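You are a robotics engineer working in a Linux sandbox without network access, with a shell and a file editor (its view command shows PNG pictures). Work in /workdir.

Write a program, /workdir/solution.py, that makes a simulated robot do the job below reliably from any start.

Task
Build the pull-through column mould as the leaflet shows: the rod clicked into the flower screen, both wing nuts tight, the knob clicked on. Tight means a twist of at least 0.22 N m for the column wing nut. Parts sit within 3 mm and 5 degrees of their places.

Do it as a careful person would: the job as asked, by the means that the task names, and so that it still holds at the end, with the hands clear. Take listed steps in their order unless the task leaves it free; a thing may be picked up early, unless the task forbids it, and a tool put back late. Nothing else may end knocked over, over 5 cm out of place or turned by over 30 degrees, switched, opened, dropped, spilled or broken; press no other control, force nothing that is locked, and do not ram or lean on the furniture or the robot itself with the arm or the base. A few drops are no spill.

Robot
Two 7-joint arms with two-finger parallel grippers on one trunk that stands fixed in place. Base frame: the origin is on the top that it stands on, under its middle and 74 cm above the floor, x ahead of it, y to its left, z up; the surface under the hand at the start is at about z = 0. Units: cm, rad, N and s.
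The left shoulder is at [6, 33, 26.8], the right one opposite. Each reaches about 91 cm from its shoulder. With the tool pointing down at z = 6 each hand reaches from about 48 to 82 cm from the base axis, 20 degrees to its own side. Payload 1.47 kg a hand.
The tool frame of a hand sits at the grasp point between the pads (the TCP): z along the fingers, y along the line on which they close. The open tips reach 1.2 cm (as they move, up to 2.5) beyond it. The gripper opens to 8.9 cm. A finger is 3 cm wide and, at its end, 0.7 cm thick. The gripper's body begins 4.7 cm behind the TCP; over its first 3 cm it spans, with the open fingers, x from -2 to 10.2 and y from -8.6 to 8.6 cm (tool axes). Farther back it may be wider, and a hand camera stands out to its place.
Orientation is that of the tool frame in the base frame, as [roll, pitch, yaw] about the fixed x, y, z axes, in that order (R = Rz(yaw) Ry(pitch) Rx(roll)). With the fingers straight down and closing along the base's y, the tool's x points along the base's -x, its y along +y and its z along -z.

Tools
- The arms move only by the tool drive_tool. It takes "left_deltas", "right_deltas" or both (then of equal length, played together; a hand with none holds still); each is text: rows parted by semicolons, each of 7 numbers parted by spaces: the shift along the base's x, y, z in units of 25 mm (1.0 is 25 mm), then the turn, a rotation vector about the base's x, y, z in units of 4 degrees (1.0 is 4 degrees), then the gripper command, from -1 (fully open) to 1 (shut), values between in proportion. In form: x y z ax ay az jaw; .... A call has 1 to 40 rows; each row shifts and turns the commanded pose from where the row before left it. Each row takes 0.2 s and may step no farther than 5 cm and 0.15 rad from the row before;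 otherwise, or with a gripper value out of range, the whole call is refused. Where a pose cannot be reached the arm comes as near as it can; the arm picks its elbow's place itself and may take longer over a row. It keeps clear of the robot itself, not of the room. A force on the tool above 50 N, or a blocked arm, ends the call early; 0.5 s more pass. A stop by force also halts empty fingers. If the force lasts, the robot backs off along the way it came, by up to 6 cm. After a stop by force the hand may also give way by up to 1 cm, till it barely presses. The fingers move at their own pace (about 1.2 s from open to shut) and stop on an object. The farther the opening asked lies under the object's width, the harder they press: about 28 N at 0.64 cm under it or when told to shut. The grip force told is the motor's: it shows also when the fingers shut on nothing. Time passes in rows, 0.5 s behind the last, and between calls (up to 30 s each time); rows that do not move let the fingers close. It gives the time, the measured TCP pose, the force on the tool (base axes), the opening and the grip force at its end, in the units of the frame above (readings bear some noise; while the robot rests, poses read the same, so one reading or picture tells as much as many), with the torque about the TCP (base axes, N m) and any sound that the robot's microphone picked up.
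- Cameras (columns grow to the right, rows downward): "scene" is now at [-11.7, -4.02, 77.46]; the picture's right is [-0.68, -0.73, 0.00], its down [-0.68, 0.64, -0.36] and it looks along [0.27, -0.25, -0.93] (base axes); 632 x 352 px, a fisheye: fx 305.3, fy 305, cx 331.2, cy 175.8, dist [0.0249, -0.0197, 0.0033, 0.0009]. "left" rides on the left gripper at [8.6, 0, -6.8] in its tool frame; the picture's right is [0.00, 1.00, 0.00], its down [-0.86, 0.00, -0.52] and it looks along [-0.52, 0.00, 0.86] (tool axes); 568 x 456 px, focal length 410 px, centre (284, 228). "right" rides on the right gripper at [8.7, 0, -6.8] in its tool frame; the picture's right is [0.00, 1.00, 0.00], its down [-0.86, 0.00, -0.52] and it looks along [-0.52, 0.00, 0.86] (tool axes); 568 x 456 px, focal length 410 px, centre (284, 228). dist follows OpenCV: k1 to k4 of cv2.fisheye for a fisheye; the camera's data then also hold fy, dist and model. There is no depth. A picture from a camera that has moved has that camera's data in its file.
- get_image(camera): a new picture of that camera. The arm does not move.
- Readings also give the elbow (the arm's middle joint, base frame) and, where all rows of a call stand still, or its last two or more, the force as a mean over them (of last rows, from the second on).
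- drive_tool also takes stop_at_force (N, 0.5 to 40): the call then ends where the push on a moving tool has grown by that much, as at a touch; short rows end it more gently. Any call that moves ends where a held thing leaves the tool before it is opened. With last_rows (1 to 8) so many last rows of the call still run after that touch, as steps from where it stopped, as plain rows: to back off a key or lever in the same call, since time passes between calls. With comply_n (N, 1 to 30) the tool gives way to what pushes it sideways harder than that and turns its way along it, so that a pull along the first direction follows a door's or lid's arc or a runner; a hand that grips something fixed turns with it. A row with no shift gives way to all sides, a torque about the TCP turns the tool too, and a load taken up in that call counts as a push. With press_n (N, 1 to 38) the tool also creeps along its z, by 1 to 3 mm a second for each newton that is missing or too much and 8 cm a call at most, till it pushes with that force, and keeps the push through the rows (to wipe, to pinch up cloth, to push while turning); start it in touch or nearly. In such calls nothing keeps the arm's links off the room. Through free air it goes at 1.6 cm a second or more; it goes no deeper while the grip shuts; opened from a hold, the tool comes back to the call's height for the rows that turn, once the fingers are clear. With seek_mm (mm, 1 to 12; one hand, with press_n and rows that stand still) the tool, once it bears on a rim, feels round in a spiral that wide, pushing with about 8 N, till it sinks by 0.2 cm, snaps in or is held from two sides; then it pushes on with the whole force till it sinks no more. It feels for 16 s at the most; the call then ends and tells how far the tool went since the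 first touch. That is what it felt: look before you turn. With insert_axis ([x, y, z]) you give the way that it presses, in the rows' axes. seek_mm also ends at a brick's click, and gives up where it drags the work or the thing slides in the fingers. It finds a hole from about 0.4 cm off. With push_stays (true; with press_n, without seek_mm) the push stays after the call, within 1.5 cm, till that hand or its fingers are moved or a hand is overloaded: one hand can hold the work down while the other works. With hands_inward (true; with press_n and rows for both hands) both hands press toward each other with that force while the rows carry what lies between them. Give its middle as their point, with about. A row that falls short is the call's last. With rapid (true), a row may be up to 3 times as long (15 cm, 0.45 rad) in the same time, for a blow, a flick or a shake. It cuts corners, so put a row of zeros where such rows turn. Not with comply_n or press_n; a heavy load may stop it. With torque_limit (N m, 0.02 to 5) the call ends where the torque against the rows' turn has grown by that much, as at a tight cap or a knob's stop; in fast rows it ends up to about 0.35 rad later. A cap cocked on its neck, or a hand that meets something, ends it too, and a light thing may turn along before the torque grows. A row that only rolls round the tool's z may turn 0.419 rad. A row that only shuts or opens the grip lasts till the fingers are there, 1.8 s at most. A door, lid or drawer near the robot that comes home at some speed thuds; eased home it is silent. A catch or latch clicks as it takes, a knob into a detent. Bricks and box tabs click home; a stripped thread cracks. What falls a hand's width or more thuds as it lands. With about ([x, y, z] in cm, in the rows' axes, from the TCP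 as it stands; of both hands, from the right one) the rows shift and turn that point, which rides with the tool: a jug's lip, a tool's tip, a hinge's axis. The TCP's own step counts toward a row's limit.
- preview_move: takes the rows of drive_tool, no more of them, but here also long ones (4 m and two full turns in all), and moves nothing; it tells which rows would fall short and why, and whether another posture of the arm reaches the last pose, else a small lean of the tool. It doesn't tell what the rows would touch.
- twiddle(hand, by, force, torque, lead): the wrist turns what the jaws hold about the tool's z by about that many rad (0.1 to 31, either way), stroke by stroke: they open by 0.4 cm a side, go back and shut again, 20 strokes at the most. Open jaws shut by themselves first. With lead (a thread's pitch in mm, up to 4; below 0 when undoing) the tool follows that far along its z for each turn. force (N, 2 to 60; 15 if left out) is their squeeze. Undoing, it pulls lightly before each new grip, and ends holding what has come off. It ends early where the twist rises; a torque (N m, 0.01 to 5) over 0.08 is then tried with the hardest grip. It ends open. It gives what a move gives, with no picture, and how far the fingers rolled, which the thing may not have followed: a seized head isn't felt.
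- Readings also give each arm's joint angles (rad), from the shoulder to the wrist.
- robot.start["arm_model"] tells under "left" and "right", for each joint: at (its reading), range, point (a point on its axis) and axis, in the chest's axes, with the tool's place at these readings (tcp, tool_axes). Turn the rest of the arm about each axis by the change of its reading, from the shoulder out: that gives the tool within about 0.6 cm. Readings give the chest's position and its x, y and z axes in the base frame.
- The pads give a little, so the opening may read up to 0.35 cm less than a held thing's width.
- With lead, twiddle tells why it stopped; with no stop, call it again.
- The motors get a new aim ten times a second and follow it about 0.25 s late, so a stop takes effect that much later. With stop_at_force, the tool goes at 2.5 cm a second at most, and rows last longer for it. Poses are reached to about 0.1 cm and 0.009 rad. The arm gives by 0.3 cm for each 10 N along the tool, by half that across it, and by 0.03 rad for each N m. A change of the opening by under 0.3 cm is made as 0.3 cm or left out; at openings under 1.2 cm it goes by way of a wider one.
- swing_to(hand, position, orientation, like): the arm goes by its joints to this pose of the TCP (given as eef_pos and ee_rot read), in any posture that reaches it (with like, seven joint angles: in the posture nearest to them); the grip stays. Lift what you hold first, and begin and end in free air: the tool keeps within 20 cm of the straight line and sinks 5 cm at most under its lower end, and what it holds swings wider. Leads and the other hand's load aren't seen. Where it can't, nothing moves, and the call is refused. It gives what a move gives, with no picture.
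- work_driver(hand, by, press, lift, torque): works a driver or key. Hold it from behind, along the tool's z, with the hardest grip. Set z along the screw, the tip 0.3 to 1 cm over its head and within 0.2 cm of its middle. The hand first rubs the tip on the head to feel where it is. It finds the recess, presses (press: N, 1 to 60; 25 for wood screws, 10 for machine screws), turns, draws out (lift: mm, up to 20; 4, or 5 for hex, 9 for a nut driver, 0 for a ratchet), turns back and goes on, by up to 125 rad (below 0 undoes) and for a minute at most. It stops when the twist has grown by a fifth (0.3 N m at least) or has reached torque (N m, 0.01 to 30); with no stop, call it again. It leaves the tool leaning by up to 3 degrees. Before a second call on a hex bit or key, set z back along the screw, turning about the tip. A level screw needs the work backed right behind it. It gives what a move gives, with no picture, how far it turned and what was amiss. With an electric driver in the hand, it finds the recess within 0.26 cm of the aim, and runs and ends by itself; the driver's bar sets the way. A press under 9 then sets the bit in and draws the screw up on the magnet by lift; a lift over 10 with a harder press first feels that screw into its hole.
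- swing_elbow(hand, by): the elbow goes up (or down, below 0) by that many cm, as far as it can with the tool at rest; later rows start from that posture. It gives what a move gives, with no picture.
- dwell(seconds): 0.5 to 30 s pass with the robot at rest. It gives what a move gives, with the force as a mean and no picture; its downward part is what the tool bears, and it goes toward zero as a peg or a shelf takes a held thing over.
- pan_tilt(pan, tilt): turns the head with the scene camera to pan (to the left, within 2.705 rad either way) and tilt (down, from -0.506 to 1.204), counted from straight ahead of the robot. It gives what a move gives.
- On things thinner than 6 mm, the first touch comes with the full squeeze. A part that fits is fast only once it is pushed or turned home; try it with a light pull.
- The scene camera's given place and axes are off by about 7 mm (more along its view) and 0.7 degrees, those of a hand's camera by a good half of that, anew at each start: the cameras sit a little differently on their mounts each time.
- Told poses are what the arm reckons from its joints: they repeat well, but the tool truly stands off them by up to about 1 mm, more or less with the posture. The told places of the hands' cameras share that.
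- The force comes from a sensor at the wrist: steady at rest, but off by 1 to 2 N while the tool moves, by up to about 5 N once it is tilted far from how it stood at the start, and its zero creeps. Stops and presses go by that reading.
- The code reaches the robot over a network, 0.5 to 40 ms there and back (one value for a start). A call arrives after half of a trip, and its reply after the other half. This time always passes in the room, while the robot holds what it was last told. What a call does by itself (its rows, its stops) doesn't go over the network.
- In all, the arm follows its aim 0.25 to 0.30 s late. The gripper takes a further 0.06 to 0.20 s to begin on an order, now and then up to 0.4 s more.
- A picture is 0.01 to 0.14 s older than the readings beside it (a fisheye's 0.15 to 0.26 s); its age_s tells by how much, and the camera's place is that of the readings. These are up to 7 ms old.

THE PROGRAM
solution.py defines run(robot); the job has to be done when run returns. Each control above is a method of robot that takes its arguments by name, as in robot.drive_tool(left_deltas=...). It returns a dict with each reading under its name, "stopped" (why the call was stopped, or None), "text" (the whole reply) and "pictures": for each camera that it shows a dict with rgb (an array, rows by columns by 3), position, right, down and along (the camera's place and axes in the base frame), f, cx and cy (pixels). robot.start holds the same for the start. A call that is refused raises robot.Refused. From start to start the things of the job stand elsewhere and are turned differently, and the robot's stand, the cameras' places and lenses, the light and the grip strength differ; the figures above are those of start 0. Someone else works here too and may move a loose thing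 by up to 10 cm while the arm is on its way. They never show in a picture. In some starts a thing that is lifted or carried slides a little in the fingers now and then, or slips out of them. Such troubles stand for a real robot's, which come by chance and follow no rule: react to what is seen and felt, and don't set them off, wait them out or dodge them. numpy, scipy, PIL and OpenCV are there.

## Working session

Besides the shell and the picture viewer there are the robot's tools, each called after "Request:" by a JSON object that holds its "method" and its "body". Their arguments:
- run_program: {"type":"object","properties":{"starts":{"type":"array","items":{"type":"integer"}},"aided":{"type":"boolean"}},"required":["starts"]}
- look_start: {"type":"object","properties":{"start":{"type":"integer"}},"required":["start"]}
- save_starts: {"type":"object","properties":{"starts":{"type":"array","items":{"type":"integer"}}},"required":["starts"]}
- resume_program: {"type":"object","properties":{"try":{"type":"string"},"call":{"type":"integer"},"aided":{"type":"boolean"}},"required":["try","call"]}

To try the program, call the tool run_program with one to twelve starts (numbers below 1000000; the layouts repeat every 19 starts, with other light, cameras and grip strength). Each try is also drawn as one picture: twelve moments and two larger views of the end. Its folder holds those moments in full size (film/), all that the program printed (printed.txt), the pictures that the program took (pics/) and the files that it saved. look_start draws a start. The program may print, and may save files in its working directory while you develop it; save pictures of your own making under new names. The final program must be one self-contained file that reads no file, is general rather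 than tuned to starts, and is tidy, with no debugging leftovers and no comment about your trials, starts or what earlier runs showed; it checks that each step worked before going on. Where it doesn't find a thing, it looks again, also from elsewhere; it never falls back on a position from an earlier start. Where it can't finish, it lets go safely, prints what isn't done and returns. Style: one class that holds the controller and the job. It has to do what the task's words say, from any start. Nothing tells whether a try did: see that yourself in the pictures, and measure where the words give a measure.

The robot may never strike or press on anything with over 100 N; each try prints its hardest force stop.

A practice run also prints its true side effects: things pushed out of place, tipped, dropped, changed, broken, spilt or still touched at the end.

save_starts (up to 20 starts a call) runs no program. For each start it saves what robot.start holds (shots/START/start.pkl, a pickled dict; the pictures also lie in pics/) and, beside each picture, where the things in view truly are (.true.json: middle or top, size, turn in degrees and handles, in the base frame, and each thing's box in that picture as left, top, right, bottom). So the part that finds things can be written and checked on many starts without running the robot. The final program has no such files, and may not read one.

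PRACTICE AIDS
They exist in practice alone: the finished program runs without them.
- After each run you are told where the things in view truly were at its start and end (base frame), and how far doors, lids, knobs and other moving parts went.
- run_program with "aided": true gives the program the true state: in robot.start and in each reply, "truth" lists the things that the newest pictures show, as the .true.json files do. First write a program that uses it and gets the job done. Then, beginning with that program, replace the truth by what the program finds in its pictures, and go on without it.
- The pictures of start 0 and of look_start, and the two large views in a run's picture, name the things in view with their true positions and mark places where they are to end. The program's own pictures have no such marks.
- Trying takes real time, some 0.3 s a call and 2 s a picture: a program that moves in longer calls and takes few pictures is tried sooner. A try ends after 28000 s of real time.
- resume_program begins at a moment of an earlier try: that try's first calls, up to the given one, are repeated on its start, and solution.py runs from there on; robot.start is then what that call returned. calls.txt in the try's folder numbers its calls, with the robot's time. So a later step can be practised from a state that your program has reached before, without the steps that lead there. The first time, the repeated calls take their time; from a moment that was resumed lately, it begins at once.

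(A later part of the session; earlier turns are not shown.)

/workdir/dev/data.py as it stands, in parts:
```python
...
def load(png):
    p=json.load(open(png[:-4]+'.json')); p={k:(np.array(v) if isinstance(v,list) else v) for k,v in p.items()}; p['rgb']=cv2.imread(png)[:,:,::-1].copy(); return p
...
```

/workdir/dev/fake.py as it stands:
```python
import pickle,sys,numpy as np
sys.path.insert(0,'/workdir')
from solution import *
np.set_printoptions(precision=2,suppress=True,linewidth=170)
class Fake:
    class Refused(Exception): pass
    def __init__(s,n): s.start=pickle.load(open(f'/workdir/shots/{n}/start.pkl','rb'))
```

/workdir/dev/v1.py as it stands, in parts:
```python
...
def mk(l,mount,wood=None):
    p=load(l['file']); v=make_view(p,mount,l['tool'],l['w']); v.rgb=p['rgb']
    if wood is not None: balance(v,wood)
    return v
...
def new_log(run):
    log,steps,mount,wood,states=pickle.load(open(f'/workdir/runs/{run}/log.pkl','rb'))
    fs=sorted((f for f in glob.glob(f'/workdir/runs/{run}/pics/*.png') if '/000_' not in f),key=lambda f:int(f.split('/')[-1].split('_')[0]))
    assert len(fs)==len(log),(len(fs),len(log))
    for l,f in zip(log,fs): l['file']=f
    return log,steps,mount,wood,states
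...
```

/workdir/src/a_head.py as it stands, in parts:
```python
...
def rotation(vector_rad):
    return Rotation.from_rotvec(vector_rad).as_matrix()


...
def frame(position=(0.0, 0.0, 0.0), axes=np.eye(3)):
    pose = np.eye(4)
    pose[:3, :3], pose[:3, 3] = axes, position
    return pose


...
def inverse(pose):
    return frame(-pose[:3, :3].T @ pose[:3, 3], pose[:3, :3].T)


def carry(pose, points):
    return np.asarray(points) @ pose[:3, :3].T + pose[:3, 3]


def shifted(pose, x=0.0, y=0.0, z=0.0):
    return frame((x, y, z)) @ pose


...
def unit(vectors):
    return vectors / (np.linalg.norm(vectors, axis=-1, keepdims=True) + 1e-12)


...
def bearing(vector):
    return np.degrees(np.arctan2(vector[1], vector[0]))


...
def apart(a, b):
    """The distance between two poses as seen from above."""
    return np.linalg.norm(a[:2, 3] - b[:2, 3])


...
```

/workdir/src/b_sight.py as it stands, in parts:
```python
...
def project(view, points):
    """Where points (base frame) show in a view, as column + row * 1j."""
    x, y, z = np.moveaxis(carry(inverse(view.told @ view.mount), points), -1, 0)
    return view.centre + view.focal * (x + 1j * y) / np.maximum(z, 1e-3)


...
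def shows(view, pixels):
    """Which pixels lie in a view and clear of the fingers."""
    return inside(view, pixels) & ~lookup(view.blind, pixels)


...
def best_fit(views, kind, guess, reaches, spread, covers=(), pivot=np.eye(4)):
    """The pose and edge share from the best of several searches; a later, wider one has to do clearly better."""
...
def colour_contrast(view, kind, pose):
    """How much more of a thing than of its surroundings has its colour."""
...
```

Request:
{"method": "run_program", "body": {"starts": [0], "aided": true}}

```text
start 0: the program ran to its end; ended at 339 s after 260 calls; force stops 0; side effects: none; picture: runs/024_start0/film.png
truly, at the start (base frame, cm): column mould base middle [38.9, -21.6, 8.5], turned -66.0 degrees; silicone end plug middle [14.7, -19.4, 1.0], turned 129.0 degrees; flower screen middle [24.1, -10.0, 1.1], turned 160.0 degrees; mould tube middle [38.2, 9.7, 6.0], turned -138.0 degrees; guide bar middle [39.7, -39.1, 0.6], turned -5.0 degrees; pull rod middle [38.5, -3.7, 9.0], turned -62.0 degrees; pull knob middle [50.2, -24.6, 1.4], turned -151.0 degrees; column wing nut middle [19.4, -32.5, 1.0], turned -132.0 degrees; rod rest middle [38.5, -3.7, 1.8], turned -62.0 degrees; letter i block middle [29.8, 16.5, 1.2], turned -90.0 degrees; column mould leaflet middle [63.2, -25.2, 13.3], turned -90.0 degrees; letter k block middle [23.3, 16.5, 1.2], turned 90.0 degrees; letter e block middle [29.8, 22.0, 1.2], turned -90.0 degrees; letter o block middle [23.3, 22.0, 1.2], turned -90.0 degrees
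truly, at the end (base frame, cm): column mould base middle [38.9, -21.6, 8.5], turned -66.0 degrees; silicone end plug middle [14.7, -19.4, 1.0], turned 129.0 degrees; flower screen middle [24.1, -10.0, 1.1], turned 160.0 degrees; mould tube middle [38.2, 9.7, 6.0], turned -138.0 degrees; guide bar middle [39.7, -39.1, 0.6], turned -5.0 degrees; pull rod middle [38.5, -3.7, 9.0], turned -62.0 degrees; pull knob middle [50.2, -24.6, 1.4], turned -151.0 degrees; column wing nut middle [19.4, -32.5, 1.0], turned -132.0 degrees; blender stand base middle [36.8, 94.8, 1.5], turned -90.0 degrees
```

```bash
cd /workdir/dev && cat > t16.py <<'EOF'
from t14 import *
from fake import Fake
am=Fake(0).start['arm_model']['right']; sh=np.array([6,-33,26.8])
def fk(q):
    T=np.eye(4); P=[]
    for a,p,ax,x in zip(am['at'],am['point'],am['axis'],q):
        P.append(carry(T,p)+(0,0,26.79)); R=rotation(np.array(ax)*(x-a)); T=T@frame(p-R@p,R)
    return P
if __name__=='__main__':
  D=pickle.load(open('/workdir/runs/024_start0/lean.pkl','rb'))
  for r,roll,lean,q,e,p in D:
    if abs(lean) in (30,75) and q: continue
    along=p[:3,2]; fl=p[:3,3]-24.7*along; out=[]
    for k in (0,.7,1.5):
        o=unit((fl-sh)*(1,1,0))-(0,0,k*(1+along[2])); o=unit(o-along*(o@along)); w=fl-7.6*o
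        out.append(f"{-bearing(o@p[:3,:2]):.0f}"+(f"/{np.linalg.norm(fk(q)[5]-w):.0f}" if q else ''))
    print(r,roll,lean,q and np.degrees(q).round().astype(int),e and round(e[2]),f'span {np.linalg.norm(w-sh):.0f}',*out)
EOF
python3 t16.py
```

```text
34 -135 -60 [ -49   23  -46  103   32  120 -166] 52 span 49 -134/4 -148/2 -157/1
34 -135 -90 [ -72   40  -25   92   38  142 -166] 46 span 54 -90/9 -147/2 -163/0
34 -135 45 [-52 -42   3 161 -52  52 -84] 52 span 24 -101/2 -93/1 -83/0
34 -135 60 [-57 -41  15 166 -65  52 -67] 52 span 22 -93/3 -76/1 -59/1
34 -135 90 [-65 -23  41 167 -83  77 -31] 55 span 20 -90/8 -55/3 -34/0
34 -90 -60 [ -34  -13  -65  134   40   86 -132] 56 span 37 -108/3 -124/1 -137/1
34 -90 -90 [ -55   27  -59  127   64  129 -160] 52 span 39 -90/9 -131/4 -152/1
34 -90 45 [-48 -14   4 136 -39  83 -51] 57 span 36 -70/3 -62/2 -55/1
34 -90 60 [-47  -5   9 133 -46  93 -42] 56 span 37 -73/4 -56/2 -43/0
34 -90 90 [-41  15  11 129 -58 114 -28] 54 span 39 -90/8 -49/3 -28/0
34 -45 -60 [-48 -61 -51 171  21  29 -83] 44 span 22 -87/1 -104/3 -121/5
34 -45 -90 [ -41  -81  -88  174   24   23 -113] 31 span 20 -90/3 -125/2 -146/4
34 -45 45 [-54   6   0 112 -21 102 -26] 56 span 46 -39/2 -33/1 -28/0
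34 -45 60 [-52  17   0 104 -25 114 -24] 53 span 49 -46/3 -32/1 -23/0
34 -45 90 [-49  37   1  93 -34 135 -25] 47 span 54 -89/8 -32/1 -16/1
34 0 -60 [ -60  -57  -36  175 -113    6   82] 46 span 23 -0/10 -0/10 180/11
34 0 -75 None None span 16 0 180 180
34 0 45 [-68  13  -3 102   0 110  -1] 54 span 50 -0/0 -0/0 -0/0
34 0 60 [-68  26  -3  90   0 124  -1] 51 span 54 -0/0 -0/0 -0/0
34 0 90 [-68  48  -3  73   0 149  -2] 42 span 59 -86/10 -0/0 -0/0
34 90 -60 [-94  -9  54 134 -43  88 134] 56 span 37 108/4 124/1 137/0
34 90 -90 [-81  25  54 127 -63 127 159] 52 span 39 90/9 131/4 152/1
34 90 45 [-84 -14 -12 136  37  82  51] 56 span 36 70/2 62/1 54/0
34 90 60 [-85  -5 -17 133  46  92  42] 56 span 37 72/4 56/2 43/0
34 90 90 [-90  16 -21 128  59 116  27] 54 span 39 90/8 49/3 28/0
34 135 -60 [-86  21  40 103 -31 119 164] 53 span 49 133/4 148/2 157/1
34 135 -90 [-68  40  25  91 -37 142 166] 46 span 54 90/9 148/2 164/0
34 135 45 [-82 -42  -8 162  48  49  86] 52 span 24 100/2 92/1 82/1
34 135 60 [-77 -43 -20 166  62  49  69] 52 span 22 93/3 75/1 59/1
34 135 90 [-64 -28 -52 167  81  71  31] 54 span 20 90/7 55/3 33/0
50 -135 -60 [ -91   54   12   48   27  128 -137] 40 span 64 -129/1 -144/1 -154/2
50 -135 -90 None None span 69 -90 -144 -161
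50 -135 45 [-69  -7  10 134 -59  42 -81] 56 span 36 -109/4 -101/3 -90/1
50 -135 60 [-69  -6  14 137 -82  49 -59] 56 span 35 -101/5 -82/3 -63/1
50 -135 90 [ -63    7   20  142 -107   82  -31] 55 span 33 -90/7 -54/3 -33/0
50 -90 -60 [ -80   21  -16  102   56   95 -131] 52 span 50 -102/4 -119/2 -133/0
50 -90 -90 [ -90   36  -11   98   73  115 -139] 48 span 52 -90/6 -128/2 -149/1
50 -90 45 [-53  14   2 104 -43  82 -57] 54 span 49 -75/3 -68/2 -60/0
50 -90 60 [-51  20   4 102 -54  92 -50] 53 span 50 -78/4 -61/1 -47/0
50 -90 90 [-41  35  -1  98 -69 110 -42] 48 span 53 -90/6 -52/1 -30/2
50 -45 -60 [ -61   -7  -24  138   81   47 -121] 56 span 35 -79/5 -98/3 -117/1
50 -45 -90 [ -65    7  -32  142  108   83 -149] 55 span 33 -90/7 -126/3 -148/0
50 -45 45 [-51  39 -11  65 -20 113 -39] 46 span 61 -43/1 -37/0 -32/1
50 -45 60 [-49  54 -14  47 -26 128 -44] 40 span 64 -51/1 -36/1 -26/2
50 -45 90 None None span 69 -90 -36 -19
50 0 -60 [-90  -7  18 159  -5 -33   5] 56 span 36 0/1 1/1 180/15
50 0 -90 [-88  28  19 154  -1 -90  -9] 50 span 26 -88/10 -180/15 -180/15
50 0 45 [-67  60 -12  27   8 138  -3] 37 span 65 0/0 0/0 0/0
50 0 60 None None span 69 -0 -0 -0
50 90 -60 [-46  20  -1 103 -52  91 129] 53 span 50 102/4 118/1 132/0
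50 90 -90 [-37  35  -6  99 -67 108 137] 48 span 53 90/6 128/1 149/2
50 90 45 [-72  15 -19 104  46  84  55] 54 span 49 76/3 68/2 60/1
50 90 60 [-78  21 -18 102  57  95  48] 52 span 50 78/4 61/2 47/0
50 90 90 [-91  36 -10  98  73 114  41] 48 span 52 90/6 52/2 31/1
50 135 -60 [-47  54 -19  48 -23 127 134] 40 span 64 129/1 144/1 154/3
50 135 -90 None None span 69 90 144 161
50 135 45 [-55  -8 -25 134  57  39  83] 56 span 36 110/4 101/2 90/1
50 135 60 [-54  -7 -30 138  81  46  60] 56 span 35 101/5 83/3 63/0
50 135 90 [-59   8 -38 142 108  84  32] 55 span 33 90/7 54/3 33/0
```

```bash
cd /workdir/dev && cat > t13.py <<'EOF'
from t14 import *
for r in ('022_start16','022_start13','022_start4','022_start9','022_start10'):
    steps=pickle.load(open(f'/workdir/runs/{r}/log.pkl','rb'))[1]; base=None; print(r)
    for s in steps:
        for t in s.get('trace',[]):
            if t[0]=='check' and t[1]=='base': base=t[3]
            if t[0]=='held': held=inverse(s['tool'])@t[3]
            if t[0]=='check' and base is not None and t[1]!='base' and apart(t[3],base)<1: print('  ',t[1],(t[3]-base)[:2,3],end='')
            if t[0]=='gap' and t[1]=='tube':
                p=s['tool']@held
                print('\n     gap',round(t[2],2),(p-base)[:2,3],'axis',p[:2,2]*57,'F',s['F'],[(o['name'][:4],o['centre'],o['tilt']) for o in s['truth'] if o['name'] in (TRUE['tube'],TRUE['screen'],TRUE['base'])],base[:2,3])
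    print()
EOF
python3 t13.py
```

```text
022_start16
   plug [-0.    0.01]   screen [-0.04 -0.  ]   rod [0.   0.04]
     gap 2.05 [0.   0.01] axis [-0.03  0.25] F [-0.1, -0.4, 0.6] [('colu', [36.1, -9.2, 8.5], 0), ('flow', [36.0, -9.2, 4.2], 0), ('moul', [36.1, -9.2, 9.8], 0)] [36.2  -9.21]

     gap 2.05 [0.1  0.08] axis [-0.38  0.03] F [-0.1, -0.3, 0.7] [('colu', [36.1, -9.2, 8.5], 0), ('flow', [36.0, -9.2, 4.2], 0), ('moul', [36.2, -9.2, 9.8], 0)] [36.2  -9.21]

     gap 2.08 [0.14 0.05] axis [ 0.05 -0.1 ] F [-0.2, -0.4, 0.1] [('colu', [36.1, -9.2, 8.5], 0), ('flow', [36.0, -9.2, 4.2], 0), ('moul', [36.2, -9.2, 9.9], 0)] [36.18 -9.2 ]

     gap 2.08 [0.16 0.15] axis [ 0.05 -0.1 ] F [-0.4, -0.7, 0.6] [('colu', [36.1, -9.2, 8.5], 0), ('flow', [36.0, -9.2, 4.2], 0), ('moul', [36.2, -9.1, 9.9], 0)] [36.18 -9.2 ]

     gap 1.87 [-0.07  0.09] axis [0.26 0.16] F [-0.4, -0.3, -0.2] [('colu', [36.1, -9.2, 8.5], 0), ('flow', [36.1, -9.2, 4.2], 1), ('moul', [36.1, -9.1, 9.6], 0)] [36.18 -9.22]

     gap 0.02 [-0.16 -0.06] axis [-0.    0.03] F [0.5, 0.5, 0.5] [('colu', [36.1, -9.2, 8.5], 0), ('flow', [36.0, -9.3, 4.2], 0), ('moul', [36.0, -9.3, 7.8], 0)] [36.18 -9.22]
   tube [-0.05 -0.04]   bar [-0.    0.01]   knob [-0.04  0.06]
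022_start13
   plug [-0.06 -0.01]   screen [0.02 0.02]   rod [-0.02 -0.  ]
     gap 1.6 [0.08 0.03] axis [-0.25 -0.13] F [0.7, 0.7, -0.9] [('colu', [34.3, -7.3, 8.5], 0), ('flow', [34.2, -7.4, 4.2], 0), ('moul', [34.3, -7.3, 9.4], 0)] [34.27 -7.38]

     gap -0.02 [0.06 0.02] axis [-0.28  0.03] F [1.3, 0.8, -0.4] [('colu', [34.3, -7.3, 8.5], 0), ('flow', [34.3, -7.3, 4.2], 0), ('moul', [34.3, -7.3, 7.8], 0)] [34.27 -7.38]
   tube [-0.04 -0.03]   bar [0.06 0.03]   knob [0.08 0.  ]
022_start4
   plug [-0.02  0.03]   screen [0.05 0.04]   rod [0.   0.11]
     gap 0.0 [-0.07  0.04] axis [ 0.06 -0.22] F [-0.3, 1.2, 1.0] [('colu', [13.1, -14.5, 8.5], 0), ('flow', [13.0, -14.6, 4.2], 0), ('moul', [13.0, -14.6, 7.8], 0)] [ 13.04 -14.59]
   tube [-0.05  0.03]   bar [-0.    0.04]   knob [0.03 0.01]
022_start9
   plug [-0.01  0.03]   screen [0.01 0.01]   rod [-0.01  0.05]
     gap -0.01 [-0.02  0.01] axis [ 0.02 -0.09] F [0.1, -0.5, 0.9] [('colu', [19.9, -8.6, 8.5], 0), ('flow', [19.8, -8.7, 4.2], 0), ('moul', [19.9, -8.6, 7.8], 0)] [19.91 -8.51]
   tube [ 0.   -0.08]   bar [0.04 0.  ]   knob [-0.08  0.01]
022_start10
   plug [ 0.03 -0.  ]   screen [-0.01 -0.06]   rod [ 0.07 -0.03]
     gap -0.04 [-0.02  0.06] axis [ 0.07 -0.18] F [-0.3, -0.2, 0.4] [('colu', [33.2, -33.9, 8.5], 0), ('flow', [33.1, -33.9, 4.2], 0), ('moul', [33.2, -33.8, 7.8], 0)] [ 33.1  -33.87]
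   tube [-0.    0.05]   bar [ 0.01 -0.02]
```

```bash
cd /workdir/dev && cat > t13.py <<'EOF'
from t14 import *
for r in sorted(glob.glob('/workdir/runs/023*')):
    r=r.split('/')[-1]; log,steps,mount,wood,states=new_log(r)
    rest=[l for l in log if 'rest' in l['poses']][0]['poses']['rest']; rod=shifted(rest,z=.5); out=[]
    for L in (log[:10],[l for l in log if l.get('drop')=='rod']):
        o=[]
        for l in L:
            v=mk(l,mount['right'],wood['right'])
            if shows(v,project(v,carry(rod,[(0,0,4),(0,0,17)]))).all():
                p,s=best_fit([v],'rod',rod,[(.3,.3,0,0,0,0)],(.3,.3,0,0,0,0),[('rest',rest)]); o.append(f"{s:.2f}/{colour_contrast(v,'rod',p):.2f}")
        out.append(' '.join(o))
    print(r,*out,sep=' | ')
EOF
python3 t13.py
```

```text
023_start19 | 0.78/-0.06 0.81/0.02 0.59/-0.04 0.52/0.00 0.85/0.12 | 0.04/-0.13 0.31/0.24 0.09/-0.11 0.03/-0.13 0.03/-0.02 0.03/-0.04
023_start20 | 0.83/0.02 0.80/-0.02 0.73/-0.01 0.56/-0.00 0.82/0.16 | 0.04/-0.13 0.12/0.03 0.03/-0.03 0.02/-0.09 0.02/-0.06 0.20/0.09
023_start24 | 0.82/-0.03 0.68/0.03 0.63/0.00 | 0.05/-0.15 0.07/-0.08
023_start26 | 0.80/0.30 0.50/0.02 0.60/0.26 0.84/0.21 | 0.07/-0.18 0.05/-0.15 0.10/-0.10 0.03/-0.10
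023_start31 | 0.81/-0.03 0.83/0.01 0.43/0.06 | 0.11/-0.04 0.07/-0.09 0.06/-0.05
023_start34 | 0.75/0.11 0.38/0.02 | 0.07/-0.15 0.22/-0.22 0.06/0.00 0.02/-0.08 0.04/-0.07
023_start36 | 0.62/0.09 0.76/0.25 | 0.06/-0.01 0.06/-0.05
023_start37 | 0.84/-0.03 0.80/0.08 0.53/0.01 0.51/0.08 | 0.09/0.04 0.08/-0.03 0.02/-0.03 0.07/0.02 0.10/-0.16
```

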